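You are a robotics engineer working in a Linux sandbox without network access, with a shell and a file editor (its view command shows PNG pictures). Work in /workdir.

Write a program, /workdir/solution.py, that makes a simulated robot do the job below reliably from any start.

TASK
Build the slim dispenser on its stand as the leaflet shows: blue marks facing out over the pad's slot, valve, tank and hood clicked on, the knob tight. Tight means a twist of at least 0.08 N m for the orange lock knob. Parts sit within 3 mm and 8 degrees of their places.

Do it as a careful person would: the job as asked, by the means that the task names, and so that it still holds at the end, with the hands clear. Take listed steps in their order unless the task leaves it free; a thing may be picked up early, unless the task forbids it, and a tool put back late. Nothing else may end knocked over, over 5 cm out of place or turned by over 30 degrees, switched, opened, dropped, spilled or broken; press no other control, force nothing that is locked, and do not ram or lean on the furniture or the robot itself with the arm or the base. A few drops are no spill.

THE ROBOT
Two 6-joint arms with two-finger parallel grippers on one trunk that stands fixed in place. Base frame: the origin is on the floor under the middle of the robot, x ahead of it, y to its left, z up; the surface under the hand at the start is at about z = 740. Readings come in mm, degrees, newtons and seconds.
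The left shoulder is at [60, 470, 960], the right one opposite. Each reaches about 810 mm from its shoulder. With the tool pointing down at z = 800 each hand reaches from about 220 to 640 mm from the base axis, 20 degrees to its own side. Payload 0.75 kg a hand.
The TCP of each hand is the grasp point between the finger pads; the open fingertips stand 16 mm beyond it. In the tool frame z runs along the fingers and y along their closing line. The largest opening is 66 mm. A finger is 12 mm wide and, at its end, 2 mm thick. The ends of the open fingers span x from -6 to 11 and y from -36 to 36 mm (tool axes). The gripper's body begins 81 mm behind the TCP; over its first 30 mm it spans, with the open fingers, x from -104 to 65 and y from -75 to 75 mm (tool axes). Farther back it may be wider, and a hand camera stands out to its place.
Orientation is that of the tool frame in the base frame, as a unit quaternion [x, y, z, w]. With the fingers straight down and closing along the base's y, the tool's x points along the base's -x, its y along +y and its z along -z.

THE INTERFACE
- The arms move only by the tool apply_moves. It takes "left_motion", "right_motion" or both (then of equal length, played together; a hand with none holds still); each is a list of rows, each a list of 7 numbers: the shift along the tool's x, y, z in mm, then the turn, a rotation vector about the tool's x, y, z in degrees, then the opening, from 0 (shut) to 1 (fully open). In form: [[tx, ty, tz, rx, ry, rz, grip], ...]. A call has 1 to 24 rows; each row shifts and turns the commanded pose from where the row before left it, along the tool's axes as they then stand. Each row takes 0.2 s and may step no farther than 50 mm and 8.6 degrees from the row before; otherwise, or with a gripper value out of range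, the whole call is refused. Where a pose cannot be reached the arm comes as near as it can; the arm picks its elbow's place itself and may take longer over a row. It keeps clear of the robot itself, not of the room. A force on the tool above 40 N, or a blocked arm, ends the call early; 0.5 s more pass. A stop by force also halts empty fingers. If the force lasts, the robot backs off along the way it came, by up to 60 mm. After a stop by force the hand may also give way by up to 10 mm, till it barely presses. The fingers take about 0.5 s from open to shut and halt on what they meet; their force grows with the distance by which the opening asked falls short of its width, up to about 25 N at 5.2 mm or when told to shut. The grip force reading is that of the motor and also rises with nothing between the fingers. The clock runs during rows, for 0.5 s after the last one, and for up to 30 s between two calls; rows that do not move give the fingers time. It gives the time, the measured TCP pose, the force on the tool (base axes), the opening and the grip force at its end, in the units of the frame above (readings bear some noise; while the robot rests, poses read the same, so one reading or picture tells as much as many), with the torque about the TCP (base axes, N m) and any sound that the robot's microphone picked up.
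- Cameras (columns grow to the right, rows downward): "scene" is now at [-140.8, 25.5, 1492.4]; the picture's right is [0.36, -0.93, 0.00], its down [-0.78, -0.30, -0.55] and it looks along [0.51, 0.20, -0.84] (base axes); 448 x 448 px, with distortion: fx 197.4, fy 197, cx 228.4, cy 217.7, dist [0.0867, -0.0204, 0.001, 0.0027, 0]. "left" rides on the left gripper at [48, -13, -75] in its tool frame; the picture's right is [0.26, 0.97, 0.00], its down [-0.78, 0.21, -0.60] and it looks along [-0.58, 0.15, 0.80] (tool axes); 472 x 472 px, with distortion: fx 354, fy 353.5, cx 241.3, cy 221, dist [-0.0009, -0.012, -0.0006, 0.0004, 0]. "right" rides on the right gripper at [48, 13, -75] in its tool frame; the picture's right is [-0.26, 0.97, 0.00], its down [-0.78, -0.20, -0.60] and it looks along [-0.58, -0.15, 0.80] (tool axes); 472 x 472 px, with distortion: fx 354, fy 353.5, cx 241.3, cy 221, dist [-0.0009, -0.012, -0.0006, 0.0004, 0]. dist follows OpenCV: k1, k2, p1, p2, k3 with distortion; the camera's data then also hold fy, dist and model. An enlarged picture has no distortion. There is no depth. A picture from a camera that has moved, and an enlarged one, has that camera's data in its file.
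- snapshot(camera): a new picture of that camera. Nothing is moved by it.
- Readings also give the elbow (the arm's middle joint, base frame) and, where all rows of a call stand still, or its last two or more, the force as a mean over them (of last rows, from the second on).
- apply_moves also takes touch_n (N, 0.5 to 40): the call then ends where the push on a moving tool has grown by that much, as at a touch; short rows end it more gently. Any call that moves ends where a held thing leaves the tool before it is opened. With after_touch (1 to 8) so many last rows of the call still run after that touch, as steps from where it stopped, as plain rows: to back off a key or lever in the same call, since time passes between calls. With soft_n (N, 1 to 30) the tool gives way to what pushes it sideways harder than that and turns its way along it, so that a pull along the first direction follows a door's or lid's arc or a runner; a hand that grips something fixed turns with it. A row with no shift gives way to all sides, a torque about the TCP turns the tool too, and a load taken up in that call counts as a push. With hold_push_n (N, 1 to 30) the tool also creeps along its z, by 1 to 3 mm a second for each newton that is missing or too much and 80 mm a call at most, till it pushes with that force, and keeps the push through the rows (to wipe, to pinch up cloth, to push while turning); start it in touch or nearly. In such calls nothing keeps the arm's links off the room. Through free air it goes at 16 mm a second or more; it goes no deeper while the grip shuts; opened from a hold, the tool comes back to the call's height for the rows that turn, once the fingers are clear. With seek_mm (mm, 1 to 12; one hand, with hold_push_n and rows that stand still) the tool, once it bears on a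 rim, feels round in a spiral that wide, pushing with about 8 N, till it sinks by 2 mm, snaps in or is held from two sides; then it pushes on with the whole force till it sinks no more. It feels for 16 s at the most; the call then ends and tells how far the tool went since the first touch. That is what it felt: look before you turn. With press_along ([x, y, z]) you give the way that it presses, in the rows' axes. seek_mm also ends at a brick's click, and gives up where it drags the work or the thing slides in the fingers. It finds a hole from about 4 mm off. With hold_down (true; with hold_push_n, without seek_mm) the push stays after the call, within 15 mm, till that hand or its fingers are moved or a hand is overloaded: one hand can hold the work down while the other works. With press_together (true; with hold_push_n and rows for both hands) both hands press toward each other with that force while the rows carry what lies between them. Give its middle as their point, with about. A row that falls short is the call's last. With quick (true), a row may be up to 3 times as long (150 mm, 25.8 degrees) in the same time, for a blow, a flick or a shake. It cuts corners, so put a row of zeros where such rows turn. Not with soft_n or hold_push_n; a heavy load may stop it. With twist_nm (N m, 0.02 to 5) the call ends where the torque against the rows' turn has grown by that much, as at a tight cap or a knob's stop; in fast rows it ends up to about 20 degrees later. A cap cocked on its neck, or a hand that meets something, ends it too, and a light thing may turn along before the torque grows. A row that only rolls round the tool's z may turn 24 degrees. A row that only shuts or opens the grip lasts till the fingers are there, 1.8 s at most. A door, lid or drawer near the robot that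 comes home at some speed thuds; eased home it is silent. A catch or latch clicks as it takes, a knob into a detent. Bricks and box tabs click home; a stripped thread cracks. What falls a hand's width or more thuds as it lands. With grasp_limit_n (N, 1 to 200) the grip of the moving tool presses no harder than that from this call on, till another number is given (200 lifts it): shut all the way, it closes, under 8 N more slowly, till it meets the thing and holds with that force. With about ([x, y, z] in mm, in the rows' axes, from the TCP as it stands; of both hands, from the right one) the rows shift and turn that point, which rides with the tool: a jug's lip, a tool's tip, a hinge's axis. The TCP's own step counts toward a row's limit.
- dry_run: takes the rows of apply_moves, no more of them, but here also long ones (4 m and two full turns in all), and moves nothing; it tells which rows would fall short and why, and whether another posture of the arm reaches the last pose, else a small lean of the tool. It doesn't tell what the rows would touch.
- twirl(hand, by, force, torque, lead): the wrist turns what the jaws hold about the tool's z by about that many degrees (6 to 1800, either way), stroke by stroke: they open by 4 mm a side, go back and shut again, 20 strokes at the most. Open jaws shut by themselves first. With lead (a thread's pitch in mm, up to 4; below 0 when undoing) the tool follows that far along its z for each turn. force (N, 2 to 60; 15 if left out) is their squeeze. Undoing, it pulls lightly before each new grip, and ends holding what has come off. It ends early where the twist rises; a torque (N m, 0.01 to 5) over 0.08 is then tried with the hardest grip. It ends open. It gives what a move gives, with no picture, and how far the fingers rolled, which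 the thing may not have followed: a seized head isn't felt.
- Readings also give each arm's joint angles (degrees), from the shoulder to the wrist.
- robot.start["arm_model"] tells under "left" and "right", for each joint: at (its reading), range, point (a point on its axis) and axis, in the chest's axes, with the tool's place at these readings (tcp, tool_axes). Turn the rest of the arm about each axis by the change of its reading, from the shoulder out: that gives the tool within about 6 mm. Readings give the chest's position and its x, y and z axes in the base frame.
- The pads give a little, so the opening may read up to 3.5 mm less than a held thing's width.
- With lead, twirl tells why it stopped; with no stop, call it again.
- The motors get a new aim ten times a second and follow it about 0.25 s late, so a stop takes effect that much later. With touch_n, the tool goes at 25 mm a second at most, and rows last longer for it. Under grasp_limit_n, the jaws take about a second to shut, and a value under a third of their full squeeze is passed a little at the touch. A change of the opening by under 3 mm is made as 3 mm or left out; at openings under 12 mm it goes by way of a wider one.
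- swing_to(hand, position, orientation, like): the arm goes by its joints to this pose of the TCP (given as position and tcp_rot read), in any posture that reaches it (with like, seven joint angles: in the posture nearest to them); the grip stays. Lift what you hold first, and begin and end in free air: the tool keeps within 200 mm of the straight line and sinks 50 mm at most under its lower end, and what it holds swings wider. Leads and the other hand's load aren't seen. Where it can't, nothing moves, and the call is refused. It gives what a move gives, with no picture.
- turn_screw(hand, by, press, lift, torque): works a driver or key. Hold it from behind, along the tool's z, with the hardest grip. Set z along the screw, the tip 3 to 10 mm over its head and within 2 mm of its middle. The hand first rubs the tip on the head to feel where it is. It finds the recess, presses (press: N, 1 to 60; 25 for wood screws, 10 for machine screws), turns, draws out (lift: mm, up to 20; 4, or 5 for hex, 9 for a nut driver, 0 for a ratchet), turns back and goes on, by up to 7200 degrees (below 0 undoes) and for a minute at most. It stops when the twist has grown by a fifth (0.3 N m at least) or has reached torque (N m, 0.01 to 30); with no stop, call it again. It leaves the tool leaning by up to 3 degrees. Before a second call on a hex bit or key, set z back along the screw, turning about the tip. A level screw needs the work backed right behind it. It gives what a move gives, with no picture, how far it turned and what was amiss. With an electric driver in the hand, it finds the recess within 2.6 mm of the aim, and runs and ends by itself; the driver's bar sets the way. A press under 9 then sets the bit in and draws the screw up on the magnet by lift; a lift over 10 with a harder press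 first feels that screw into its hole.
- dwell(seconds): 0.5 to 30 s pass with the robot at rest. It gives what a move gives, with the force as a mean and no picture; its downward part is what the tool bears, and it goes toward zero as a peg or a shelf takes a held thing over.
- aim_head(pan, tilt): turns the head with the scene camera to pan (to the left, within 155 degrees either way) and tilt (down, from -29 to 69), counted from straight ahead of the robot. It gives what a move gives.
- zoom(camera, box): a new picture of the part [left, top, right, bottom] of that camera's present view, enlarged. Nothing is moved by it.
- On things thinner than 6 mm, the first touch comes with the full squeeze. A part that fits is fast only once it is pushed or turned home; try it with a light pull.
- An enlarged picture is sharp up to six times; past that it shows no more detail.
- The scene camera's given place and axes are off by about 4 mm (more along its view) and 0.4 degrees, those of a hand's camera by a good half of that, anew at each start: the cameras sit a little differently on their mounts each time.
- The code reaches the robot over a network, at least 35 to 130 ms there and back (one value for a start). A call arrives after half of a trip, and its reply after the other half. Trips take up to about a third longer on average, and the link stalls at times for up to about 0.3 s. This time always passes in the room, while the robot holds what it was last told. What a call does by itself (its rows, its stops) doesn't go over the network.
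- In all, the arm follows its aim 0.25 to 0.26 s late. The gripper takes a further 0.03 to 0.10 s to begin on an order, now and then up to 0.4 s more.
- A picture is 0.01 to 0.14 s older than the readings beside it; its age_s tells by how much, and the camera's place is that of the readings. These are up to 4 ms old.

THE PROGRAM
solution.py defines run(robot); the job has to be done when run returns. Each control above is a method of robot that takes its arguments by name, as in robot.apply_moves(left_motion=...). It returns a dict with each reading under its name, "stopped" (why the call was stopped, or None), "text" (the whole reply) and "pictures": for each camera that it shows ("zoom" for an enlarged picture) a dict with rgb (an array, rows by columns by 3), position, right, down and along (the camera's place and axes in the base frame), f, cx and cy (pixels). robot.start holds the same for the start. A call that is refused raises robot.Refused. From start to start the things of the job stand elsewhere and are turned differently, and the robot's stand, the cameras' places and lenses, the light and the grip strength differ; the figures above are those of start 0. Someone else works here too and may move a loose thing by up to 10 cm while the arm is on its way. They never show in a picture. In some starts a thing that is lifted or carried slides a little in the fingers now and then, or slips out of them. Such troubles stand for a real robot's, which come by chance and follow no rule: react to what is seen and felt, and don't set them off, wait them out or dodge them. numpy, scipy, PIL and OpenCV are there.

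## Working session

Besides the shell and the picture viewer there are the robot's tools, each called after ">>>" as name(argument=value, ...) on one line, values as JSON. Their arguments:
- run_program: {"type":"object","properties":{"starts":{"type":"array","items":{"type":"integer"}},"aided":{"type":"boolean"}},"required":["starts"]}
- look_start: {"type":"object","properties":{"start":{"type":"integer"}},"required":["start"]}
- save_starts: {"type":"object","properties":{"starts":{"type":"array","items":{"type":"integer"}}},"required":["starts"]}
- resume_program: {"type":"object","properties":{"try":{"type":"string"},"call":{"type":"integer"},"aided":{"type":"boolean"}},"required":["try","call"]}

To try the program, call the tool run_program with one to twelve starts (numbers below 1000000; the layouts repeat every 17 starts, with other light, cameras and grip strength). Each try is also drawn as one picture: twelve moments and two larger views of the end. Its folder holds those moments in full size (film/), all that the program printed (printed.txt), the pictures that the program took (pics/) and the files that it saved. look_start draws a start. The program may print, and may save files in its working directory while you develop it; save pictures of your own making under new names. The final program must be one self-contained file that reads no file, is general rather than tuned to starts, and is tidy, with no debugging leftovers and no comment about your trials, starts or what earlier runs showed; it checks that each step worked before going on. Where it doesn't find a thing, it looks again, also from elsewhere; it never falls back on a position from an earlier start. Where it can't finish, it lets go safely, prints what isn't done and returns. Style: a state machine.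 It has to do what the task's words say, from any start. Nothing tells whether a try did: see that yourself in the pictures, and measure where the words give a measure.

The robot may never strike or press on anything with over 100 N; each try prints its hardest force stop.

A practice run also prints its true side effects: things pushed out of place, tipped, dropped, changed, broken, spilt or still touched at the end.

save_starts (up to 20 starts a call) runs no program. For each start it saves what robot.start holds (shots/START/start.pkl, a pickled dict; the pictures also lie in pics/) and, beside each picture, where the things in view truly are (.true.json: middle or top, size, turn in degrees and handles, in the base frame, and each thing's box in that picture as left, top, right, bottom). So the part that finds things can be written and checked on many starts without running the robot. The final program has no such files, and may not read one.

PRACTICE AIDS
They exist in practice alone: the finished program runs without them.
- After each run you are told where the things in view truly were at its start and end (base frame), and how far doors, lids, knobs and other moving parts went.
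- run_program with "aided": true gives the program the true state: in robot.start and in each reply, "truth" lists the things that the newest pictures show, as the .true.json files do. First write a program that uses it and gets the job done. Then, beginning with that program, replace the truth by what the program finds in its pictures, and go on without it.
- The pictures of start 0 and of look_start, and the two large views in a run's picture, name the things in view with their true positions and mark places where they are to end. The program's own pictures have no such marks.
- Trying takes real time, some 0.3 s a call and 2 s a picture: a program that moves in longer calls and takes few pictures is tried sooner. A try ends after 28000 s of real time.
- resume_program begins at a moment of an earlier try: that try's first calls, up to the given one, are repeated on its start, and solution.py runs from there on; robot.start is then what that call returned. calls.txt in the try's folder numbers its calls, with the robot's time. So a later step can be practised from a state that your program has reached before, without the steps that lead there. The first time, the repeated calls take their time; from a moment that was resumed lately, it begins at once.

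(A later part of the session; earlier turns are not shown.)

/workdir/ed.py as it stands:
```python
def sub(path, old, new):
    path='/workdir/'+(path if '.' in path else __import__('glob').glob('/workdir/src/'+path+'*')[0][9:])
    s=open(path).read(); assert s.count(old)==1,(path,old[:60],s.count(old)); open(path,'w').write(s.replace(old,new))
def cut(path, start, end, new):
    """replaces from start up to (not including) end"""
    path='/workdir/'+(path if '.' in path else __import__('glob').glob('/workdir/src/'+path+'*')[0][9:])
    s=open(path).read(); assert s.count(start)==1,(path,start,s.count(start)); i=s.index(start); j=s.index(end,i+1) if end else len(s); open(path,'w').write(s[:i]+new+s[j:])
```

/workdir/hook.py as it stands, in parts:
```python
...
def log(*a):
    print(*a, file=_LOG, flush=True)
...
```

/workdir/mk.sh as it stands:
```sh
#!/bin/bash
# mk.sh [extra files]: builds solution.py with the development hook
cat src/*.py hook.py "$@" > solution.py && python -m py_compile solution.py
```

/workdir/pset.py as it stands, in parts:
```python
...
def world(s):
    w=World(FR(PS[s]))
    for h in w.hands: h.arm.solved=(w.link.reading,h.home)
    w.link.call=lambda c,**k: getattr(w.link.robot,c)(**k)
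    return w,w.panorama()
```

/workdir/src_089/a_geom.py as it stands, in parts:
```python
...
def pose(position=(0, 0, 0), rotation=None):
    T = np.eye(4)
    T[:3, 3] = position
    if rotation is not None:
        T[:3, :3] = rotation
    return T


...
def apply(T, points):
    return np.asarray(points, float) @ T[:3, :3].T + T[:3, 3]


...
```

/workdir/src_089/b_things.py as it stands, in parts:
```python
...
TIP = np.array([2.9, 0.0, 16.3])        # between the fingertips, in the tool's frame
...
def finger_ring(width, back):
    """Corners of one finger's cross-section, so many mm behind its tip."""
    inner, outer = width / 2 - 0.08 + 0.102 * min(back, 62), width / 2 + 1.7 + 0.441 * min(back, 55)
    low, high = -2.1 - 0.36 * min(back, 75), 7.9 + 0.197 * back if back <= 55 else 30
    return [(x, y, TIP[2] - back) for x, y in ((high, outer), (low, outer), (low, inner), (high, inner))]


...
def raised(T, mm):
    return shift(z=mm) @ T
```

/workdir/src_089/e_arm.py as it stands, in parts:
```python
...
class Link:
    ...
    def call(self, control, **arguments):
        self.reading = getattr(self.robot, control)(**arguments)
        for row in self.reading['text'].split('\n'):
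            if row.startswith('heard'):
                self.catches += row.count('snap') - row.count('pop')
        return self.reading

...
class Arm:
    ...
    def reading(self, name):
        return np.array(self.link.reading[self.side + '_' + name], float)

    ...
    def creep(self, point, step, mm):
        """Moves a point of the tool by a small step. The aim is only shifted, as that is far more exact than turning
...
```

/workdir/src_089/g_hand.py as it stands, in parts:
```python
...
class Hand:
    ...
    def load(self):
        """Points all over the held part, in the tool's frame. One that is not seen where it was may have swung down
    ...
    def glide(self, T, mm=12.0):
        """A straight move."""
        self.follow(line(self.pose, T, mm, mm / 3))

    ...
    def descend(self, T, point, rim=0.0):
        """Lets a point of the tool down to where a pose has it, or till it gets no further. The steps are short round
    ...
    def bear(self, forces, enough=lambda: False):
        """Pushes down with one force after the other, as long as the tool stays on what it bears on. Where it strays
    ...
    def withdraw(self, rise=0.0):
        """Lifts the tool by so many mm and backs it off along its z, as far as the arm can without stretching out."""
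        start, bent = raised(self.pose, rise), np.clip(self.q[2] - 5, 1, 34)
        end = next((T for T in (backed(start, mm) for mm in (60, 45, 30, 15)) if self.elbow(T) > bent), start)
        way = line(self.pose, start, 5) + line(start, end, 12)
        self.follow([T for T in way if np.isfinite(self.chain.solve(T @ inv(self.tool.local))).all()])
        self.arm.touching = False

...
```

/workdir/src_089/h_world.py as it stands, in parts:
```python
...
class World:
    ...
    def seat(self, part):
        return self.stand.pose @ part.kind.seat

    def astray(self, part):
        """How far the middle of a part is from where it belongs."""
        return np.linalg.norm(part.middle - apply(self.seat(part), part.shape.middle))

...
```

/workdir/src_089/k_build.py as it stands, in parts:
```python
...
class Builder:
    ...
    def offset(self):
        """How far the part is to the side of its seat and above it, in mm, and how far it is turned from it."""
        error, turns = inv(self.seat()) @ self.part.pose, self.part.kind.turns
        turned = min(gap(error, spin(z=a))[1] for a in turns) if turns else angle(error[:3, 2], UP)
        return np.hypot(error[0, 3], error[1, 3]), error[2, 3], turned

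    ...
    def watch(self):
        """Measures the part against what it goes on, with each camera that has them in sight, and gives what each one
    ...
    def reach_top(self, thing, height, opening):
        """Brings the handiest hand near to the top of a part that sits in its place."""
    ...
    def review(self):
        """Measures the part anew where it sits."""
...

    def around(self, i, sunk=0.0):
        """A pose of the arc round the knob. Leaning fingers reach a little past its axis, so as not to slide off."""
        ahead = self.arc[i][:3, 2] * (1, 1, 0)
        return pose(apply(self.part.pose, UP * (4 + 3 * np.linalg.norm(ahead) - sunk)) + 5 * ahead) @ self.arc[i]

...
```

>>> run_program(starts=[180,181,182,183,184,185,186,187,188,189,190,191], aided=false)

```text
start 180: the program ran to its end; ended at 1312 s after 957 calls; force stops 0; side effects: none; picture: runs/089_start180/film.png
truly, at the start (base frame, mm): white nozzle middle [342.0, -18.0, 749.0], turned -72.0 degrees; blue pump middle [325.0, -200.0, 784.0], turned -90.0 degrees; grey push pad middle [435.0, -155.0, 775.0], turned -90.0 degrees; yellow strainer middle [303.0, -1.0, 758.0], turned -166.0 degrees; red valve middle [325.0, -250.0, 776.0], turned -90.0 degrees; dispenser tank body middle [429.0, 86.0, 768.0], turned 3.0 degrees; tank hood middle [327.0, 317.0, 757.0], turned -164.0 degrees; orange lock knob middle [320.0, 105.0, 747.0], turned 150.0 degrees; dispenser leaflet middle [621.0, -13.0, 873.0], turned -90.0 degrees; blue cartridge middle [400.0, 470.0, 772.0], turned -90.0 degrees
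truly, at the end (base frame, mm): white nozzle middle [420.0, -10.0, 782.0], turned 101.0 degrees; grey push pad middle [379.0, -10.0, 807.0], turned -90.0 degrees; dispenser tank body middle [420.0, -10.0, 852.0], turned -90.0 degrees; tank hood middle [420.0, -10.0, 935.0], turned -91.0 degrees; orange lock knob middle [420.0, -10.0, 950.0], turned -93.0 degrees; chrome push cap middle [440.0, 640.0, 861.0], turned -90.0 degrees; blue cartridge middle [400.0, 470.0, 772.0], turned -90.0 degrees; push tap leaflet middle [638.0, 640.0, 873.0], turned -90.0 degrees
truly, parts that move: light switch rocker turns from -7 (shut) to 7 (open) degrees: 7 at the start, 7 to 7 on the way, 7 at the end
The dispenser is built.

start 181: the program ran to its end; ended at 1155 s after 817 calls; force stops 0; side effects: none; picture: runs/089_start181/film.png
truly, at the start (base frame, mm): white nozzle middle [545.0, -143.0, 760.0], turned 88.0 degrees; blue pump middle [375.0, -250.0, 784.0], turned -90.0 degrees; grey push pad middle [485.0, -205.0, 775.0], turned -90.0 degrees; yellow strainer middle [405.0, -155.0, 758.0], turned -65.0 degrees; red valve middle [375.0, -300.0, 776.0], turned -90.0 degrees; dispenser tank body middle [341.0, 50.0, 768.0], turned -78.0 degrees; tank hood middle [573.0, 224.0, 757.0], turned 52.0 degrees; orange lock knob middle [477.0, 91.0, 747.0], turned -106.0 degrees; dispenser leaflet middle [689.0, -60.0, 873.0], turned -90.0 degrees; blue cartridge middle [450.0, 420.0, 772.0], turned -90.0 degrees
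truly, at the end (base frame, mm): grey push pad middle [429.0, -60.0, 807.0], turned -90.0 degrees; dispenser tank body middle [470.0, -60.0, 852.0], turned -91.0 degrees; tank hood middle [470.0, -60.0, 935.0], turned 89.0 degrees; orange lock knob middle [470.0, -60.0, 950.0], turned -44.0 degrees; chrome push cap middle [490.0, 590.0, 861.0], turned -90.0 degrees; blue cartridge middle [450.0, 420.0, 772.0], turned -90.0 degrees
truly, parts that move: light switch rocker turns from -7 (shut) to 7 (open) degrees: 7 at the start, 7 to 7 on the way, 7 at the end
The dispenser is built.

start 182: the program ran to its end; ended at 1179 s after 935 calls; force stops 0; side effects: none; picture: runs/089_start182/film.png
truly, at the start (base frame, mm): white nozzle middle [385.0, 29.0, 760.0], turned -54.0 degrees; blue pump middle [375.0, -100.0, 784.0], turned -90.0 degrees; grey push pad middle [485.0, -55.0, 775.0], turned -90.0 degrees; yellow strainer middle [293.0, 82.0, 758.0], turned -106.0 degrees; red valve middle [375.0, -150.0, 776.0], turned -90.0 degrees; dispenser tank body middle [467.0, 187.0, 768.0], turned 12.0 degrees; tank hood middle [325.0, 230.0, 757.0], turned -51.0 degrees; orange lock knob middle [448.0, 282.0, 747.0], turned -150.0 degrees; dispenser leaflet middle [695.0, 79.0, 873.0], turned -89.0 degrees
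truly, at the end (base frame, mm): white nozzle middle [470.0, 91.0, 782.0], turned -57.0 degrees; grey push pad middle [426.0, 90.0, 808.0], turned -90.0 degrees; dispenser tank body middle [470.0, 90.0, 852.0], turned -91.0 degrees; tank hood middle [470.0, 90.0, 935.0], turned -91.0 degrees; orange lock knob middle [470.0, 90.0, 950.0], turned -37.0 degrees; blue cartridge middle [450.0, 570.0, 772.0], turned -90.0 degrees; chrome push cap middle [490.0, 740.0, 861.0], turned -90.0 degrees
truly, parts that move: light switch rocker turns from -7 (shut) to 7 (open) degrees: 7 at the start, 7 to 7 on the way, 7 at the end
The dispenser is built.

start 183: the program ran to its end; ended at 1065 s after 812 calls; force stops 0; side effects: none; picture: runs/089_start183/film.png
truly, at the start (base frame, mm): white nozzle middle [401.0, 98.0, 760.0], turned 37.0 degrees; blue pump middle [375.0, -250.0, 784.0], turned -90.0 degrees; grey push pad middle [485.0, -205.0, 775.0], turned -90.0 degrees; yellow strainer middle [327.0, 112.0, 758.0], turned 143.0 degrees; red valve middle [375.0, -300.0, 776.0], turned -90.0 degrees; dispenser tank body middle [509.0, 171.0, 768.0], turned -54.0 degrees; tank hood middle [324.0, 209.0, 757.0], turned 133.0 degrees; orange lock knob middle [496.0, 45.0, 747.0], turned 81.0 degrees; dispenser leaflet middle [689.0, -60.0, 873.0], turned -90.0 degrees; blue cartridge middle [450.0, 420.0, 772.0], turned -90.0 degrees
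truly, at the end (base frame, mm): white nozzle middle [470.0, -59.0, 782.0], turned -53.0 degrees; grey push pad middle [429.0, -60.0, 807.0], turned -90.0 degrees; yellow strainer middle [470.0, -61.0, 919.0], turned 55.0 degrees; dispenser tank body middle [470.0, -60.0, 852.0], turned -91.0 degrees; tank hood middle [470.0, -60.0, 935.0], turned 89.0 degrees; orange lock knob middle [470.0, -60.0, 950.0], turned 105.0 degrees; chrome push cap middle [490.0, 590.0, 861.0], turned -90.0 degrees; blue cartridge middle [450.0, 420.0, 772.0], turned -90.0 degrees
truly, parts that move: light switch rocker turns from -7 (shut) to 7 (open) degrees: 7 at the start, 7 to 7 on the way, 7 at the end
The dispenser is built.

start 184: the program ran to its end; ended at 1117 s after 830 calls; force stops 0; side effects: none; picture: runs/089_start184/film.png
truly, at the start (base frame, mm): white nozzle middle [383.0, 85.0, 760.0], turned -67.0 degrees; blue pump middle [375.0, -150.0, 784.0], turned -90.0 degrees; grey push pad middle [485.0, -105.0, 775.0], turned -90.0 degrees; yellow strainer middle [376.0, 188.0, 758.0], turned 66.0 degrees; red valve middle [375.0, -200.0, 776.0], turned -90.0 degrees; dispenser tank body middle [501.0, 142.0, 768.0], turned 159.0 degrees; tank hood middle [426.0, 355.0, 757.0], turned 118.0 degrees; orange lock knob middle [480.0, 260.0, 747.0], turned 73.0 degrees; dispenser leaflet middle [689.0, 40.0, 873.0], turned -90.0 degrees; blue cartridge middle [450.0, 520.0, 772.0], turned -90.0 degrees
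truly, at the end (base frame, mm): grey push pad middle [428.0, 40.0, 807.0], turned -91.0 degrees; yellow strainer middle [469.0, 40.0, 919.0], turned -17.0 degrees; dispenser tank body middle [470.0, 40.0, 852.0], turned -91.0 degrees; tank hood middle [470.0, 40.0, 935.0], turned 89.0 degrees; orange lock knob middle [470.0, 40.0, 950.0], turned 169.0 degrees; blue cartridge middle [450.0, 520.0, 772.0], turned -90.0 degrees; chrome push cap middle [490.0, 690.0, 861.0], turned -90.0 degrees
truly, parts that move: light switch rocker turns from -7 (shut) to 7 (open) degrees: 7 at the start, 7 to 7 on the way, 7 at the end
The dispenser is built.

start 185: the program ran to its end; ended at 1160 s after 810 calls; force stops 0; side effects: none; picture: runs/089_start185/film.png
truly, at the start (base frame, mm): white nozzle middle [420.0, -96.0, 760.0], turned 105.0 degrees; blue pump middle [375.0, -150.0, 784.0], turned -90.0 degrees; grey push pad middle [485.0, -105.0, 775.0], turned -90.0 degrees; yellow strainer middle [370.0, 196.0, 758.0], turned -91.0 degrees; red valve middle [375.0, -200.0, 776.0], turned -90.0 degrees; dispenser tank body middle [332.0, 41.0, 768.0], turned 60.0 degrees; tank hood middle [663.0, 275.0, 757.0], turned 18.0 degrees; orange lock knob middle [453.0, 245.0, 747.0], turned -69.0 degrees; dispenser leaflet middle [668.0, -1.0, 873.0], turned -86.0 degrees
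truly, at the end (base frame, mm): white nozzle middle [471.0, 40.0, 782.0], turned -180.0 degrees; grey push pad middle [427.0, 40.0, 808.0], turned -90.0 degrees; yellow strainer middle [470.0, 40.0, 919.0], turned -137.0 degrees; dispenser tank body middle [470.0, 40.0, 852.0], turned -91.0 degrees; tank hood middle [470.0, 40.0, 935.0], turned 90.0 degrees; orange lock knob middle [470.0, 40.0, 950.0], turned 34.0 degrees; blue cartridge middle [450.0, 520.0, 772.0], turned -90.0 degrees; chrome push cap middle [490.0, 690.0, 861.0], turned -90.0 degrees
truly, parts that move: light switch rocker turns from -7 (shut) to 7 (open) degrees: 7 at the start, 7 to 7 on the way, 7 at the end
The dispenser is built.

start 186: the program ran to its end; ended at 1174 s after 881 calls; force stops 0; side effects: none; picture: runs/089_start186/film.png
truly, at the start (base frame, mm): white nozzle middle [315.0, -231.0, 760.0], turned -178.0 degrees; blue pump middle [375.0, -150.0, 784.0], turned -90.0 degrees; grey push pad middle [485.0, -105.0, 775.0], turned -90.0 degrees; yellow strainer middle [385.0, 270.0, 758.0], turned 108.0 degrees; red valve middle [375.0, -200.0, 776.0], turned -90.0 degrees; dispenser tank body middle [341.0, 93.0, 768.0], turned -71.0 degrees; tank hood middle [587.0, 337.0, 757.0], turned 4.0 degrees; orange lock knob middle [448.0, 133.0, 747.0], turned 141.0 degrees
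truly, at the end (base frame, mm): blue pump middle [470.0, 40.0, 812.0], turned 48.0 degrees; grey push pad middle [429.0, 40.0, 807.0], turned -90.0 degrees; yellow strainer middle [470.0, 40.0, 919.0], turned 40.0 degrees; dispenser tank body middle [470.0, 40.0, 852.0], turned -91.0 degrees; tank hood middle [470.0, 40.0, 935.0], turned 89.0 degrees; orange lock knob middle [470.0, 40.0, 950.0], turned -162.0 degrees; blue cartridge middle [450.0, 520.0, 772.0], turned -90.0 degrees; chrome push cap middle [490.0, 690.0, 861.0], turned -90.0 degrees
truly, parts that move: light switch rocker turns from -7 (shut) to 7 (open) degrees: 7 at the start, 7 to 7 on the way, 7 at the end
The dispenser is built.

start 187: the program ran to its end; ended at 1207 s after 831 calls; force stops 0; side effects: none; picture: runs/089_start187/film.png
truly, at the start (base frame, mm): white nozzle middle [514.0, 60.0, 760.0], turned 84.0 degrees; blue pump middle [325.0, -100.0, 784.0], turned -90.0 degrees; grey push pad middle [435.0, -55.0, 775.0], turned -90.0 degrees; yellow strainer middle [294.0, 137.0, 758.0], turned -11.0 degrees; red valve middle [325.0, -150.0, 776.0], turned -90.0 degrees; dispenser tank body middle [354.0, 383.0, 768.0], turned -151.0 degrees; tank hood middle [439.0, 263.0, 757.0], turned 47.0 degrees; orange lock knob middle [500.0, 157.0, 747.0], turned 177.0 degrees; dispenser leaflet middle [639.0, 90.0, 873.0], turned -90.0 degrees
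truly, at the end (base frame, mm): grey push pad middle [379.0, 90.0, 807.0], turned -90.0 degrees; dispenser tank body middle [420.0, 90.0, 852.0], turned -90.0 degrees; tank hood middle [420.0, 90.0, 935.0], turned -90.0 degrees; orange lock knob middle [420.0, 90.0, 950.0], turned -39.0 degrees; blue cartridge middle [400.0, 570.0, 772.0], turned -90.0 degrees; chrome push cap middle [440.0, 740.0, 861.0], turned -90.0 degrees
truly, parts that move: light switch rocker turns from -7 (shut) to 7 (open) degrees: 7 at the start, 7 to 7 on the way, 7 at the end
The dispenser is built.

start 188: the program ran to its end; ended at 1334 s after 1002 calls; force stops 0; side effects: none; picture: runs/089_start188/film.png
truly, at the start (base frame, mm): white nozzle middle [345.0, -232.0, 760.0], turned 177.0 degrees; blue pump middle [425.0, -200.0, 784.0], turned -90.0 degrees; grey push pad middle [535.0, -155.0, 775.0], turned -90.0 degrees; yellow strainer middle [549.0, -77.0, 758.0], turned -44.0 degrees; red valve middle [425.0, -250.0, 776.0], turned -90.0 degrees; dispenser tank body middle [422.0, 249.0, 768.0], turned 97.0 degrees; tank hood middle [537.0, 294.0, 757.0], turned 67.0 degrees; orange lock knob middle [393.0, 126.0, 747.0], turned -116.0 degrees; dispenser leaflet middle [695.0, 61.0, 873.0], turned -88.0 degrees
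truly, at the end (base frame, mm): grey push pad middle [479.0, -10.0, 807.0], turned -89.0 degrees; dispenser tank body middle [520.0, -10.0, 852.0], turned -90.0 degrees; tank hood middle [520.0, -10.0, 935.0], turned 90.0 degrees; orange lock knob middle [520.0, -10.0, 950.0], turned -20.0 degrees; chrome push cap middle [540.0, 640.0, 861.0], turned -90.0 degrees; blue cartridge middle [500.0, 470.0, 772.0], turned -90.0 degrees
truly, parts that move: light switch rocker turns from -7 (shut) to 7 (open) degrees: 7 at the start, 7 to 7 on the way, 7 at the end
The dispenser is built.

start 189: the program ran to its end; ended at 1171 s after 854 calls; force stops 0; side effects: none; picture: runs/089_start189/film.png
truly, at the start (base frame, mm): white nozzle middle [371.0, 28.0, 760.0], turned 140.0 degrees; blue pump middle [375.0, -150.0, 784.0], turned -90.0 degrees; grey push pad middle [485.0, -105.0, 775.0], turned -90.0 degrees; yellow strainer middle [548.0, -35.0, 758.0], turned 92.0 degrees; red valve middle [375.0, -200.0, 776.0], turned -90.0 degrees; dispenser tank body middle [491.0, 191.0, 768.0], turned 64.0 degrees; tank hood middle [577.0, 357.0, 757.0], turned -77.0 degrees; orange lock knob middle [370.0, 107.0, 747.0], turned 50.0 degrees; dispenser leaflet middle [695.0, 39.0, 873.0], turned -90.0 degrees
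truly, at the end (base frame, mm): white nozzle middle [470.0, 41.0, 782.0], turned 37.0 degrees; grey push pad middle [428.0, 40.0, 807.0], turned -89.0 degrees; dispenser tank body middle [470.0, 40.0, 852.0], turned -91.0 degrees; tank hood middle [470.0, 40.0, 935.0], turned -90.0 degrees; orange lock knob middle [470.0, 40.0, 950.0], turned 140.0 degrees; blue cartridge middle [450.0, 520.0, 772.0], turned -90.0 degrees; chrome push cap middle [490.0, 690.0, 861.0], turned -90.0 degrees
truly, parts that move: light switch rocker turns from -7 (shut) to 7 (open) degrees: 7 at the start, 7 to 7 on the way, 7 at the end
The dispenser is built.

start 190: the program ran to its end; ended at 1163 s after 852 calls; force stops 0; side effects: none; picture: runs/089_start190/film.png
truly, at the start (base frame, mm): white nozzle middle [583.0, -214.0, 760.0], turned 34.0 degrees; blue pump middle [425.0, -200.0, 784.0], turned -90.0 degrees; grey push pad middle [535.0, -155.0, 775.0], turned -90.0 degrees; yellow strainer middle [414.0, -80.0, 758.0], turned 160.0 degrees; red valve middle [425.0, -250.0, 776.0], turned -90.0 degrees; dispenser tank body middle [376.0, 305.0, 768.0], turned -2.0 degrees; tank hood middle [507.0, 302.0, 757.0], turned 7.0 degrees; orange lock knob middle [357.0, 119.0, 747.0], turned 76.0 degrees; dispenser leaflet middle [703.0, 81.0, 873.0], turned -83.0 degrees
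truly, at the end (base frame, mm): grey push pad middle [477.0, -10.0, 808.0], turned -90.0 degrees; yellow strainer middle [520.0, -10.0, 919.0], turned -143.0 degrees; dispenser tank body middle [520.0, -10.0, 852.0], turned -91.0 degrees; tank hood middle [520.0, -10.0, 935.0], turned -91.0 degrees; orange lock knob middle [520.0, -10.0, 950.0], turned 148.0 degrees; blue cartridge middle [500.0, 470.0, 772.0], turned -90.0 degrees; chrome push cap middle [540.0, 640.0, 861.0], turned -90.0 degrees
truly, parts that move: light switch rocker turns from -7 (shut) to 7 (open) degrees: 7 at the start, 7 to 7 on the way, 7 at the end
The dispenser is built.

start 191: the program ran to its end; ended at 1099 s after 794 calls; force stops 0; side effects: none; picture: runs/089_start191/film.png
truly, at the start (base frame, mm): white nozzle middle [330.0, -211.0, 760.0], turned 49.0 degrees; blue pump middle [325.0, -100.0, 784.0], turned -90.0 degrees; grey push pad middle [435.0, -55.0, 775.0], turned -90.0 degrees; yellow strainer middle [293.0, 27.0, 758.0], turned -18.0 degrees; red valve middle [325.0, -150.0, 776.0], turned -90.0 degrees; dispenser tank body middle [340.0, 264.0, 768.0], turned 67.0 degrees; tank hood middle [306.0, 119.0, 757.0], turned 44.0 degrees; orange lock knob middle [465.0, 206.0, 747.0], turned -160.0 degrees; dispenser leaflet middle [639.0, 90.0, 873.0], turned -90.0 degrees
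truly, at the end (base frame, mm): grey push pad middle [379.0, 90.0, 807.0], turned -90.0 degrees; yellow strainer middle [419.0, 91.0, 919.0], turned -105.0 degrees; dispenser tank body middle [420.0, 90.0, 852.0], turned -91.0 degrees; tank hood middle [420.0, 90.0, 935.0], turned 89.0 degrees; orange lock knob middle [420.0, 90.0, 950.0], turned -133.0 degrees; blue cartridge middle [400.0, 570.0, 772.0], turned -90.0 degrees; chrome push cap middle [440.0, 740.0, 861.0], turned -90.0 degrees
truly, parts that move: light switch rocker turns from -7 (shut) to 7 (open) degrees: 7 at the start, 7 to 7 on the way, 7 at the end
The dispenser is built.
```

View /workdir/runs/089_start182/film.png

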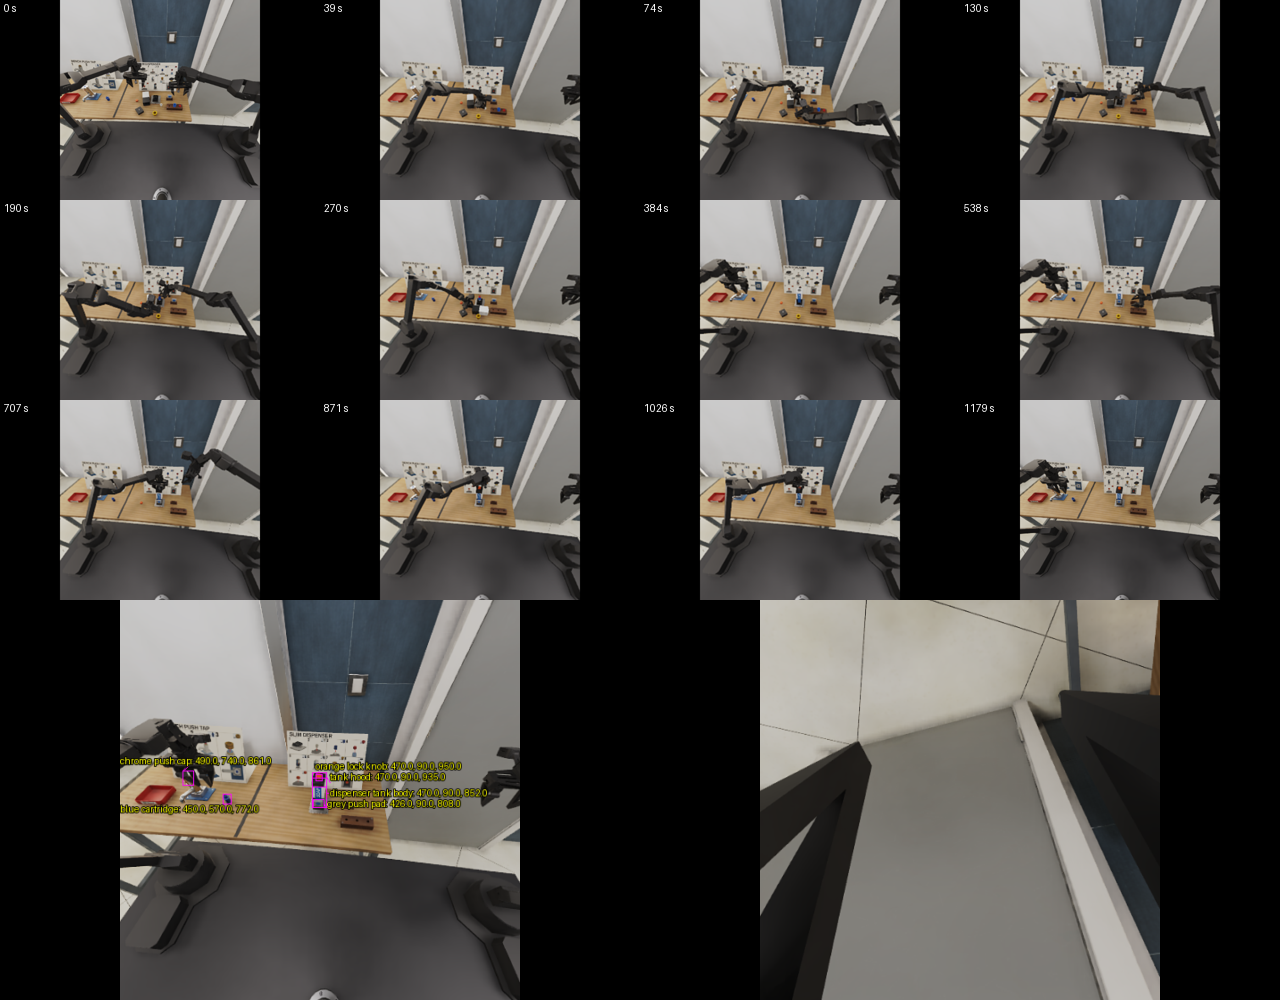

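```bash
cd /workdir; cp solution.py solution_089.py; ls runs/089_start182 runs/089_start182/film; tail -n 30 runs/089_start182/calls.txt | tr '\n' ';'
```

```text
runs/089_start182:
calls.txt
film
film.png
pics
printed.txt
solution.py

runs/089_start182/film:
00_0s.png
01_39s.png
02_74s.png
03_130s.png
04_190s.png
05_270s.png
06_384s.png
07_538s.png
08_707s.png
09_871s.png
10_1026s.png
11_1179s.png
```

```bash
cd /workdir && grep -n "TRUE" hook.py | cut -c1-400; for s in 171 173; do echo == $s; awk '/^INSERT pad/{f=1} f{print}' runs/088_start$s/log.txt | grep -a "pad" | sed 's/ cpu.*//; s/ inhand.*//; s/  */ /g' | cut -c1-130 | head -30; done
```

```text
98:    if out: log('   TRUE', out)
== 171
INSERT pad [ 0.5 18.5 0.5] 2
 137 True pad s=0.87 p=0.98 v=0.81 d=[-0.5 -0. 0.1 -0.2 1.4 0.2] seat[-0.9 -0.2 0.5] [ 1.3 -0. 1.3]
 138 True pad s=0.86 p=0.99 v=0.81 d=[-0. 0. 0. -0. 0. 0.] seat[-1.1 -0.1 0.8] [ 1.3 -0.1 1.4]
 139 True pad s=0.85 p=1.00 v=0.61 d=[ 0.6 0. -0.1 -0.3 -0.4 -0.2] seat[-0.6 -0.1 0.4] [ 1.2 -0.3 1.2]
RELEASE pad [0.6 0.4 1.7] 2
VERIFY pad [0.6 0.4 1.7] 2
 140 True pad s=0.93 p=1.00 v=0.81 d=[-2.4 0.8 0.5 -1.2 -4.6 -1.3] seat[-0.3 -0. 0.8] [ 0. -4.7 0.1]
 141 True pad s=0.89 p=1.00 v=0.78 d=[ 0.5 0.2 -0.3 -0.2 -0.4 -0.2] seat[ 0.2 -0. 0.4] [-0.1 -4.9 -0. ]
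PRESS pad [0.2 0.4 4.9] 2
 142 True pad s=0.92 p=0.99 v=0.81 d=[-0.9 -0.7 0.5 0.1 -0.1 -0. ] seat[-0.5 -0.6 0.8] [ 0. -5. -0.]
 143 True pad s=0.91 p=1.00 v=0.81 d=[-0.1 0. -0.3 0. 0.1 -0. ] seat[-0.5 -0.1 1. ] [-0. -5. 0.]
VERIFY pad [0.4 1. 5. ] 2
 144 True pad s=0.85 p=1.00 v=0.60 d=[ 2.6 0.2 0.8 -0.2 3.4 -0.1] seat[ 0.3 -0.1 1.9] [-0.2 -1.8 -0. ]
PRESS pad [0.2 1.9 1.8] 2
 145 True pad s=0.91 p=1.00 v=0.81 d=[-0.5 -0.2 -0.5 0.2 1.5 0.3] seat[-0.9 -0.1 1.5] [ 0. -0.4 0.2]
 146 True pad s=0.90 p=0.99 v=0.77 d=[ 0.4 -0.3 -0.1 -0.1 -0. -0.2] seat[-0.4 0.1 1.2] [-0.1 -0.4 -0. ]
VERIFY pad [0.6 1.1 0.5] 2
 147 True pad s=0.87 p=1.00 v=0.60 d=[-1.6 -0.2 -0.1 -0.2 -3.7 -0.1] seat[-0.2 -0.1 0.9] [-0.3 -3.9 -0.2]
 148 True pad s=0.85 p=1.00 v=0.80 d=[-1.2 0.2 -0.8 0. -0.5 -0. ] seat[-0.5 0.1 -0.5] [ 0. -0.1 -0. ]
 170 True pad s=0.88 p=1.00 v=0.80 d=[-0.4 0.1 -0.4 0. -0.5 -0. ] seat[-0.6 0.1 -0.7] [ 0. -0.2 -0. ]
 178 True pad s=0.89 p=0.99 v=0.80 d=[-0.2 0.1 -0.3 0. -0.4 -0. ] seat[-0.7 0.1 -0.8] [ 0. -0.3 -0. ]
 210 True pad s=0.89 p=0.99 v=0.80 d=[-0.1 0. -0.2 0. -0.4 -0. ] seat[-0.5 0.1 -0.7] [ 0. -0.4 -0. ]
 267 True pad s=0.89 p=0.99 v=0.80 d=[-0.1 0. -0.2 0. -0.4 -0. ] seat[-0.5 0.1 -0.8] [ 0. -0.5 -0. ]
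 267 True pad s=0.94 p=1.00 v=0.79 d=[-0.4 -0. 0.2 0.1 -1.3 -0.2] seat[-0.5 0.1 -0.7] [ 0.1 -1.4 -0.2]
== 173
INSERT pad [ 0.5 20.2 0.7] 2
 178 True pad s=0.85 p=0.99 v=0.86 d=[-0.4 0.1 0.2 0.2 1.4 0.2] seat[-1.6 -0.6 12.6] [-0.7 2.5 -0.1]
 179 True pad s=0.86 p=0.99 v=0.86 d=[-0. -0. 0.1 0. -0. -0. ] seat[-1.7 -0.6 12.6] [-0.7 2.5 -0.1]
 180 True pad s=0.71 p=0.98 v=0.82 d=[ 0.6 0.2 -0.6 -0.1 -0.5 -0.1] seat[-1.3 -0.5 12.1] [-0.7 2.3 -0.1]
INSERT pad [ 1.2 12.3 2.3] 2
 181 True pad s=0.88 p=0.91 v=0.81 d=[-0.3 -0. 0.2 -0.2 0.1 -0.2] seat[-0.6 1.1 0.3] [0. 1.3 0.2]
 182 True pad s=0.88 p=0.92 v=0.81 d=[-0. 0. 0. 0. -0.1 0.1] seat[-0.6 0.7 0.5] [0.2 1.2 0.2]
 183 True pad s=0.73 p=0.99 v=0.59 d=[ 0.8 0. -0.6 -0.1 0. -0.2] seat[-0.1 0.7 0.3] [0.1 1.3 0. ]
RELEASE pad [0.7 0.3 1.3] 2
VERIFY pad [0.7 0.3 1.3] 2
 184 True pad s=0.91 p=0.97 v=0.81 d=[-1. -0.1 0.6 -0.1 -1.6 0.1] seat[-0.2 0.6 0.7] [-0. -0.2 0.2]
 185 True pad s=0.77 p=0.99 v=0.78 d=[ 0.6 0.1 -0.4 -0.2 0.3 0.2] seat[0.2 0.6 0.1] [-0.1 -0.1 0.2]
 186 True pad s=0.96 p=0.99 v=0.82 d=[ 0. 0.5 -0. -0.1 -0. 0. ] seat[0. 0.2 0. ] [-0. 0. 0.]
 209 True pad s=0.96 p=0.99 v=0.82 d=[ 0. 0.2 0. -0.1 0. 0. ] seat[0.1 0.4 0.1] [-0.1 0. 0. ]
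 217 True pad s=0.96 p=0.99 v=0.82 d=[ 0. 0.1 0. -0. 0. 0. ] seat[0.1 0.4 0.1] [-0.1 0. 0. ]
 262 True pad s=0.96 p=0.99 v=0.82 d=[ 0. 0.1 0. -0.1 -0. 0. ] seat[0.3 0.6 0.2] [-0.1 -0. 0. ]
 320 True pad s=0.80 p=0.97 v=0.82 d=[-0.7 0. -0.6 0. -0.3 -0. ] seat[0.1 0.6 0.1] [-0.1 -0. 0. ]
 320 True pad s=0.97 p=1.00 v=0.79 d=[-1.4 0.1 0. -0. -2.8 0.2] seat[0.2 0.6 0.1] [-0.2 -2.6 0.2]
```

```bash
cd /workdir && sed -n 270,330p src/i_plan.py; python - <<'EOF'
import pickle,glob
for s in (171,173):
    last=None
    for f in sorted(glob.glob(f'/workdir/runs/088_start{s}/ck/r*')):
        r=pickle.load(open(f,'rb')); t=r.get('truth') or []
        t=t.get('things',[]) if isinstance(t,dict) else t
        for th in t:
            if 'pad' in th['name']:
                k=(tuple(th['centre']),th.get('tilt'))
                if k!=last: print(s,f.split('/')[-1],k); last=k
EOF
```

```text
    return Move(cost, part, hand, Grip(inv(part.pose) @ path[0], 30), path=inv(part.pose) @ path)


def cheapest(options, surcharge):
    """The best of the pairs of price and option, once a costly surcharge is added to those that could still win."""
    best = np.inf, None
    for cost, option in sorted(options, key=lambda pair: pair[0]):
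        if cost >= best[0] - 0.1:
            break
        best = min(best, (cost + surcharge(option), option), key=lambda pair: pair[0])
    return best


def vantage(world, hand, points, leans, distances, dislike=lambda way: 0, other_at=None):
    """A pose from which the hand's camera sees the points, at a price for each way of looking at them. It leaves room
    for the other arm, where that is and in the posture `other_at`."""
    centre, mount, other = points.mean(0), hand.camera.local, world.other(hand)
    sight = unit(mount[:3, 2] - 0.33 * mount[:3, 1])
    blockers = [(thing.shape, thing.pose) for thing in world.known([other.held])] + other.blockers(False)
    options = []
    for aside, lean, distance in product(range(-90, 91, 15), leans, distances):
        T = leaning((0, 0, 0), heading(centre - hand.chain.shoulder) + aside, lean)
        way = T[:3, :3] @ sight
        T[:3, 3] = centre - way * distance - T[:3, :3] @ mount[:3, 3]
        options.append((hand.strain(T) + distance / 200 + way[2] ** 2 + dislike(way), T))

    def surcharge(T):
        if any(world.clearance(hand, hand.posture(T), WIDEST, other_at=q) < room for q, room in ((other.q, 20), (other_at, 8))):
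            return np.inf
        return 8 * blocked(apply(T, mount[:3, 3]), points, blockers).mean()

    return cheapest(options, surcharge)[1]


def widest_arc(world, part, point, opening):
    """The hand that can circle farthest round an upright with its fingertips at a point on it, and its poses on the
    way, clockwise and relative to that point. The less the tool leans, the truer it runs."""
    options = []
    for hand, lean in product(world.hands, (0, 15, 25, 35, 45, 55)):
        def easy(T):
            T = pose(point) @ T
            return (hand.strain(T) < 2.5 and hand.elbow(backed(T, 45)) > 34
                    and world.clearance(hand, hand.posture(raised(T, 10)), opening, [part], other_at=world.other(hand).home) > 2)

        poses = [leaning((0, 0, 0), heading(point - hand.chain.shoulder) + aside, lean) for aside in range(90, -91, -5)]
        arcs = [list(arc) for good, arc in groupby(poses, easy) if good]
        options += [(5 * len(arc) - 1.5 * lean, hand, arc) for arc in arcs]
    if not options:
        raise Setback('no hand can get at the top of the %s' % part.name)
    return max(options, key=lambda option: option[0])[1:]
171 r0008_survey_nozzle.pkl ((535.0, -155.0, 775.0), 0)
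171 r0339_carry_pad.pkl ((535.0, -153.0, 808.0), 0)
171 r0344_align_pad.pkl ((479.0, -7.0, 850.0), 1)
171 r0359_insert_pad.pkl ((478.0, -10.0, 826.0), 0)
171 r0374_verify_pad.pkl ((476.0, -10.0, 808.0), 5)
171 r0392_verify_pad.pkl ((479.0, -10.0, 807.0), 0)
171 r0409_verify_pad.pkl ((477.0, -10.0, 808.0), 4)
173 r0008_survey_nozzle.pkl ((535.0, -155.0, 775.0), 0)
173 r0432_carry_pad.pkl ((536.0, -152.0, 808.0), 0)
173 r0437_align_pad.pkl ((479.0, -7.0, 848.0), 1)
173 r0449_insert_pad.pkl ((479.0, -10.0, 827.0), 1)
173 r0457_insert_pad.pkl ((479.0, -10.0, 820.0), 2)
173 r0468_verify_pad.pkl ((479.0, -10.0, 807.0), 0)
173 r0775_run_down_knob.pkl ((479.0, -10.0, 808.0), 0)
173 r0803_run_down_knob.pkl ((477.0, -10.0, 808.0), 3)
```

```bash
cd /workdir && awk '/^PRESS pad/{f=1} f{print} /^APPROACH strainer/{exit}' runs/088_start171/log.txt | grep -a "^  t\|^[A-Z]\|pad" | sed 's/ cpu.*//; s/ inhand.*//; s/  */ /g' | cut -c1-120 | head -44; sed -n 100,170p src/e_arm.py; cat x7.py | head -40
```

```text
PRESS pad [0.2 0.4 4.9] 2
 t509 l24 at[ 290. 475.5 1049.6] lag[-1.8 5.8 6.8 1.5 -0.1 0.9] F[ 2.7 -0.8 1.1] w66.0 
 t510 r1 at[435.3 -29.6 878. ] lag[-1. 2.2 11.9 1.5 -0.5 0.2] F[ 0.6 2.8 -0.4] w0.0 
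 t511 r2 at[444.5 -26.6 886.1] lag[ 1. -1.6 12.3 1.3 -0.4 0.2] F[ 2.4 4.5 -1.8] w0.0 
 142 True pad s=0.92 p=0.99 v=0.81 d=[-0.9 -0.7 0.5 0.1 -0.1 -0. ] seat[-0.5 -0.6 0.8] [ 0. -5. -0.]
 t514 r5 at[471.7 -21.6 862.2] lag[ 3.7 -0.1 1.2 0.8 -0. 0.4] F[-2.5 -2.7 0.2] w0.0 
 143 True pad s=0.91 p=1.00 v=0.81 d=[-0.1 0. -0.3 0. 0.1 -0. ] seat[-0.5 -0.1 1. ] [-0. -5. 0.]
 t516 r2 at[472.7 -20.5 855.9] lag[ 4.6 -1.5 1.2 0.8 -0.1 0.2] F[-3.4 -3.6 0.1] w0.0 
 t516 r1 at[474.3 -21.9 853.6] lag[ 1.7 -3.9 2.8 0.7 -0.1 0.1] F[1.2 1.5 0. ] w0.0 
 t517 r1 at[474.2 -22.6 852.5] lag[-3.4 -0. 0.6 0.7 -0.1 0.3] F[ 0.6 -0.3 0.1] w0.0 
 t518 r1 at[474.7 -22.8 852.4] lag[-5.2 0.5 -2.3 0.5 0.2 0.4] F[1.4 1.8 3.1] w0.0 
 t519 r1 at[475.1 -22.6 852.3] lag[-7.3 0.8 -4.3 0.4 0.5 0.5] F[1.8 1. 4.3] w0.0 
 t520 r4 at[475.1 -23.2 852. ] lag[ -3.8 -4.4 -12.1 -0.5 1.5 -0.4] F[-0.3 -1.6 8.4] w0.0 
 t522 r2 at[477.8 -19.5 852.1] lag[ 4.1 -5.9 -6.5 -0.3 0.6 -0.3] F[-5.2 -4.2 4.9] w0.0 
 t523 r4 at[477.6 -19. 851.8] lag[ -7.7 -9. -25.3 -1.6 2.4 -0.6] F[-1.3 0.3 13.7] w0.0 
 t524 r4 at[477.9 -19. 852. ] lag[ -4. -4.9 -12.7 -0.8 1.3 -0.3] F[1.5 1.5 8.2] w0.0 
 t527 r9 at[444.3 -23.9 914.7] lag[-3.6 1.2 13.1 1.3 -0.4 0.4] F[ 2.3 3.4 -0.3] w0.0 
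VERIFY pad [0.4 1. 5. ] 2
 144 True pad s=0.85 p=1.00 v=0.60 d=[ 2.6 0.2 0.8 -0.2 3.4 -0.1] seat[ 0.3 -0.1 1.9] [-0.2 -1.8 -0. ]
PRESS pad [0.2 1.9 1.8] 2
 t530 r1 at[443.7 -24.4 915.1] lag[-3. 1.7 12.7 1.3 -0.4 0.4] F[ 2.1 3.6 -0.8] w0.0 
 t531 r1 at[449.7 -22.5 882.9] lag[-2.6 3.5 4.1 0.8 -0.3 0.1] F[-1.7 -3.1 -0.1] w0.0 
 145 True pad s=0.91 p=1.00 v=0.81 d=[-0.5 -0.2 -0.5 0.2 1.5 0.3] seat[-0.9 -0.1 1.5] [ 0. -0.4 0.2]
 t533 r5 at[475.4 -20.6 863.6] lag[ 3.7 1.2 1.7 0.6 -0. 0.2] F[-2.4 -3.7 0. ] w0.0 
 146 True pad s=0.90 p=0.99 v=0.77 d=[ 0.4 -0.3 -0.1 -0.1 -0. -0.2] seat[-0.4 0.1 1.2] [-0.1 -0.4 -0. ]
 t535 r3 at[476.8 -18.8 856.8] lag[ 5.2 -1.3 0.8 0.6 -0.1 -0.1] F[-2.6 -2.9 1.3] w0.0 
 t536 r2 at[477.1 -19. 854.6] lag[ 4.7 -5.7 2.7 0.5 -0.2 -0.3] F[ 0.6 2.6 -0.7] w0.0 
 t537 r1 at[477.1 -19.4 854.1] lag[ 5.7 -7. 5.4 0.5 -0.4 -0.4] F[1.3 2.5 0.7] w0.0 
 t538 r1 at[476.7 -21.5 852.1] lag[ 7.2 -6.3 8.2 0.9 -0.6 -0.4] F[ 0.3 3.6 -0.8] w0.0 
 t539 r1 at[477.3 -19.7 851.9] lag[ 7.6 -8.8 1.4 0.4 -0.4 -0.8] F[-2.2 3.1 4.9] w0.0 
 t540 r1 at[477.4 -19.5 851.9] lag[ 8.4 -10.5 0.7 0.3 -0.2 -1.2] F[-2.4 3.1 5.1] w0.0 
 t541 r4 at[476.8 -20.1 851.7] lag[ -3.5 -3.1 -11.5 -0.3 1.2 -0.2] F[-1. 0.2 7.1] w0.0 
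 t542 r1 at[477.1 -20. 851.8] lag[ -0.9 -5.2 -11.6 -0.4 1.2 -0.4] F[-0.7 2.5 7.3] w0.0 
 t544 r4 at[476.2 -19.6 851.6] lag[ -7.4 -7.5 -24.4 -1.4 2.2 -0.4] F[-2.6 -1.5 12.8] w0.0 
 t545 r4 at[475.6 -19.5 852. ] lag[ -3.4 -3.8 -12. -0.6 1.1 -0.1] F[-1.8 -1.7 6.9] w0.0 
 t548 r9 at[443.1 -20.4 916.8] lag[-4.7 0.8 12.5 1.2 -0.4 0.3] F[2.9 3.6 0.4] w0.0 
VERIFY pad [0.6 1.1 0.5] 2
 147 True pad s=0.87 p=1.00 v=0.60 d=[-1.6 -0.2 -0.1 -0.2 -3.7 -0.1] seat[-0.2 -0.1 0.9] [-0.3 -3.9 -0.2]
SURVEY
 t553 r20 at[ 292.2 -457.8 1054.9] lag[-2.8 -1.9 -1.3 -0.2 -0. 0. ] F[1.5 0.2 1.3] w0.0 
 148 True pad s=0.85 p=1.00 v=0.80 d=[-1.2 0.2 -0.8 0. -0.5 -0. ] seat[-0.5 0.1 -0.5] [ 0. -0.1 -0. ]
PLAN
APPROACH strainer right 40.6 45 0.6 seat

    def send(self, aims, **options):
        """Plays the poses as rows. Returns why the robot ended early, or None."""
        poses = []
        for T in aims:
            poses += line(poses[-1] if poses else self.aim, T, 49.0, 8.5)
        for first in range(0, len(poses), 24):
            rows = []
            for T in poses[first:first + 24]:
                step = inv(self.aim) @ T
                rows.append([*map(float, step[:3, 3]), *map(float, turn_of(step)), float(self.grip)])
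                self.aim = T
            reply = self.link.call('apply_moves', **{self.side + '_motion': rows}, **options)
            trouble = reply['stopped'] or next((l for l in reply['text'].split('\n') if 'out of reach' in l), None)
            if trouble:
                self.aim, self.sag, self.ways = self.read, np.zeros(6), np.zeros(6)
                self.cover[:6, :6] += np.eye(6) * 0.5 ** 2
                return trouble
        return None

    def follow(self, postures, **options):
        """Takes the joints through the postures."""
        start = last = self.q
        aims = []
        for q in postures:
            self.ways = np.where(np.abs(q - last) > 0.005, np.sign(q - last), self.ways)
            aims.append(self.aim_for(q, self.lead(q, self.ways)))
            last = q
        trouble = self.send(aims, **options)
        if not trouble and not self.touching:
            self.learn(np.abs(self.q - start)[:3].sum() + 0.2 * np.abs(self.q - start)[3:].sum())
        return trouble

    def creep(self, point, step, mm):
        """Moves a point of the tool by a small step. The aim is only shifted, as that is far more exact than turning
        it; the shift is the one that works out best once each joint has taken up its slack."""
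        J, band = self.chain.jacobian(self.q), self.scale * self.friction(self.q)
        effect = (lever(self.read[:3, :3] @ point) @ J)[:3] * np.array([[1], [1], [0.4]])
        doubt = (0.12 * band) ** 2 * (effect ** 2).sum(0)
        grid = np.array(list(product(np.linspace(-1, 1, 13), repeat=3)))
        best = step
        for reach in (24, 8, 2.5, 0.8, 0.2):
            shifts = best + reach * grid
            taut = self.ways + shifts @ np.linalg.inv(J)[:, :3].T / band
            ways = np.clip(taut, -1, 1)
            miss = ((taut - ways) * band) @ effect.T - step * (1, 1, 0.4)
            chosen = np.argmin((miss ** 2).sum(1) + (ways - self.ways) ** 2 @ doubt + 1e-3 * (shifts ** 2).sum(1))
            best = shifts[chosen]
        self.ways = ways[chosen]
        rows = int(np.linalg.norm(step) / mm) + 1
        return self.send([pose(best * (i + 1) / rows) @ self.aim for i in range(rows)])

    def push(self, force, shifted, rows=4):
        """Builds up a force (N, base frame) so far from where the tool is, by giving each joint the deflection that it takes."""
        torque = np.degrees(self.chain.jacobian(self.q)[:3].T @ force) / 1000
        self.ways, self.touching = np.clip(torque / (0.3 * STIFFNESS * self.friction(self.q)), -1, 1), True
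        aim = pose(shifted) @ self.aim_for(self.q, self.lead(self.q, self.ways) + torque / STIFFNESS)
        return self.send([blend(self.aim, aim, (i + 1) / rows) for i in range(rows)])

    def sweep(self, q_from, q_to, mm=35.0):
        """Postures along the straight way in joint space, a row apart."""
        probe = [self.chain.tool(q_from + s * (q_to - q_from)) for s in np.linspace(0, 1, 9)]
        steps = np.array([gap(a, b) for a, b in zip(probe, probe[1:])]).max(0) * 8
        n = int(max(1, np.ceil(steps[0] / mm), np.ceil(steps[1] / 7.0)))
        return list(np.linspace(q_from, q_to, n + 1)[1:])

    def set_opening(self, mm, **options):
        self.grip = float(np.clip(mm / WIDEST, 0, 1))
        return self.send([self.aim], **options)
RESUME=[('083_start159',458),('083_start158',487),('083_start165',516),('083_start166',535)]
def main(b):
    res=[]
    def again(self):
        res.append(self.pecks); log('IN', self.pecks, self.link.catches)
        if len(res)>=8: raise _Stop
        self.hand.bear((0,)); self.hand.creep(self.placing(14), self.foot()); self.hand.arm.touching=False; self.pecks=0
        return self.align
    Builder.click=again
    def stop(self): raise _Stop
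    Builder.recover=stop
    try: b.run()
    except _Stop: pass
    print('misses before each success', res, 'then', b.pecks)
```

```bash
cd /workdir && cat > e1.py <<'EOF'
from ed import *
sub('k', '''    def around(self, i, sunk=0.0):
''', '''    def nudge(self):
        """Sets the pad upright with a light touch on its face, for it may stay leaning out of its slot."""
        self.presses += 1
        self.reach_top(self.part, 63, 0)
        hand, T = self.hand, self.arc[len(self.arc) // 2]
        tips = np.concatenate([finger_ring(0, back) for back in range(20)])
        tips = apply(T, np.r_[tips, tips * (1, -1, 1)]) @ self.seat()[:3, :3]

        def before(mm):
            return pose(apply(self.seat(), (-6.9 - tips[tips[:, 2] < 6, 0].max() - mm, 0, 54))) @ T

        hand.glide(raised(before(10), 15), 8)
        hand.glide(before(10), 8)
        self.watch()
        hand.arm.touching = True
        for mm in (5, 2, 0, -0.8, 6):
            hand.creep(before(mm))
        hand.withdraw(10)
        return self.verify

    def around(self, i, sunk=0.0):
''')
EOF
python e1.py; cat > x7.py <<'EOF'
RESUME=[('088_start171',374),('088_start173',468),('088_start176',0)][:2]
def tp(b):
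    t=b.link.reading.get('truth') or []
    t=t.get('things',[]) if isinstance(t,dict) else t
    return [(th['centre'][0],th['tilt']) for th in t if 'pad' in th['name']]
def main(b):
    def look():
        b.review(); b.link.call('dwell',seconds=0.5); b.review(); return (tp(b), round(b.offset()[2],1), round(b.world.astray(b.part),1))
    def lean():
        b.reach_top(b.part,63,0); hand,T=b.hand,b.arc[len(b.arc)//2]
        at=lambda h,x=0: pose(apply(b.part.pose,(x,0,63+h))-apply(T,TIP))@T
        hand.glide(at(10),8); b.watch(); hand.creep(at(4)); hand.descend(at(0),TIP); hand.bear((1,)); hand.creep(at(0,-5)); hand.withdraw(15)
    print('first',look())
    for i in range(6):
        if i or b.offset()[2]<2: lean()
        a=look(); log('NUDGE'); b.now='nudge'; b.nudge(); print(a,'->',look(),b.link.catches)
EOF
./mk.sh x7.py
```

```text
(no output)
```

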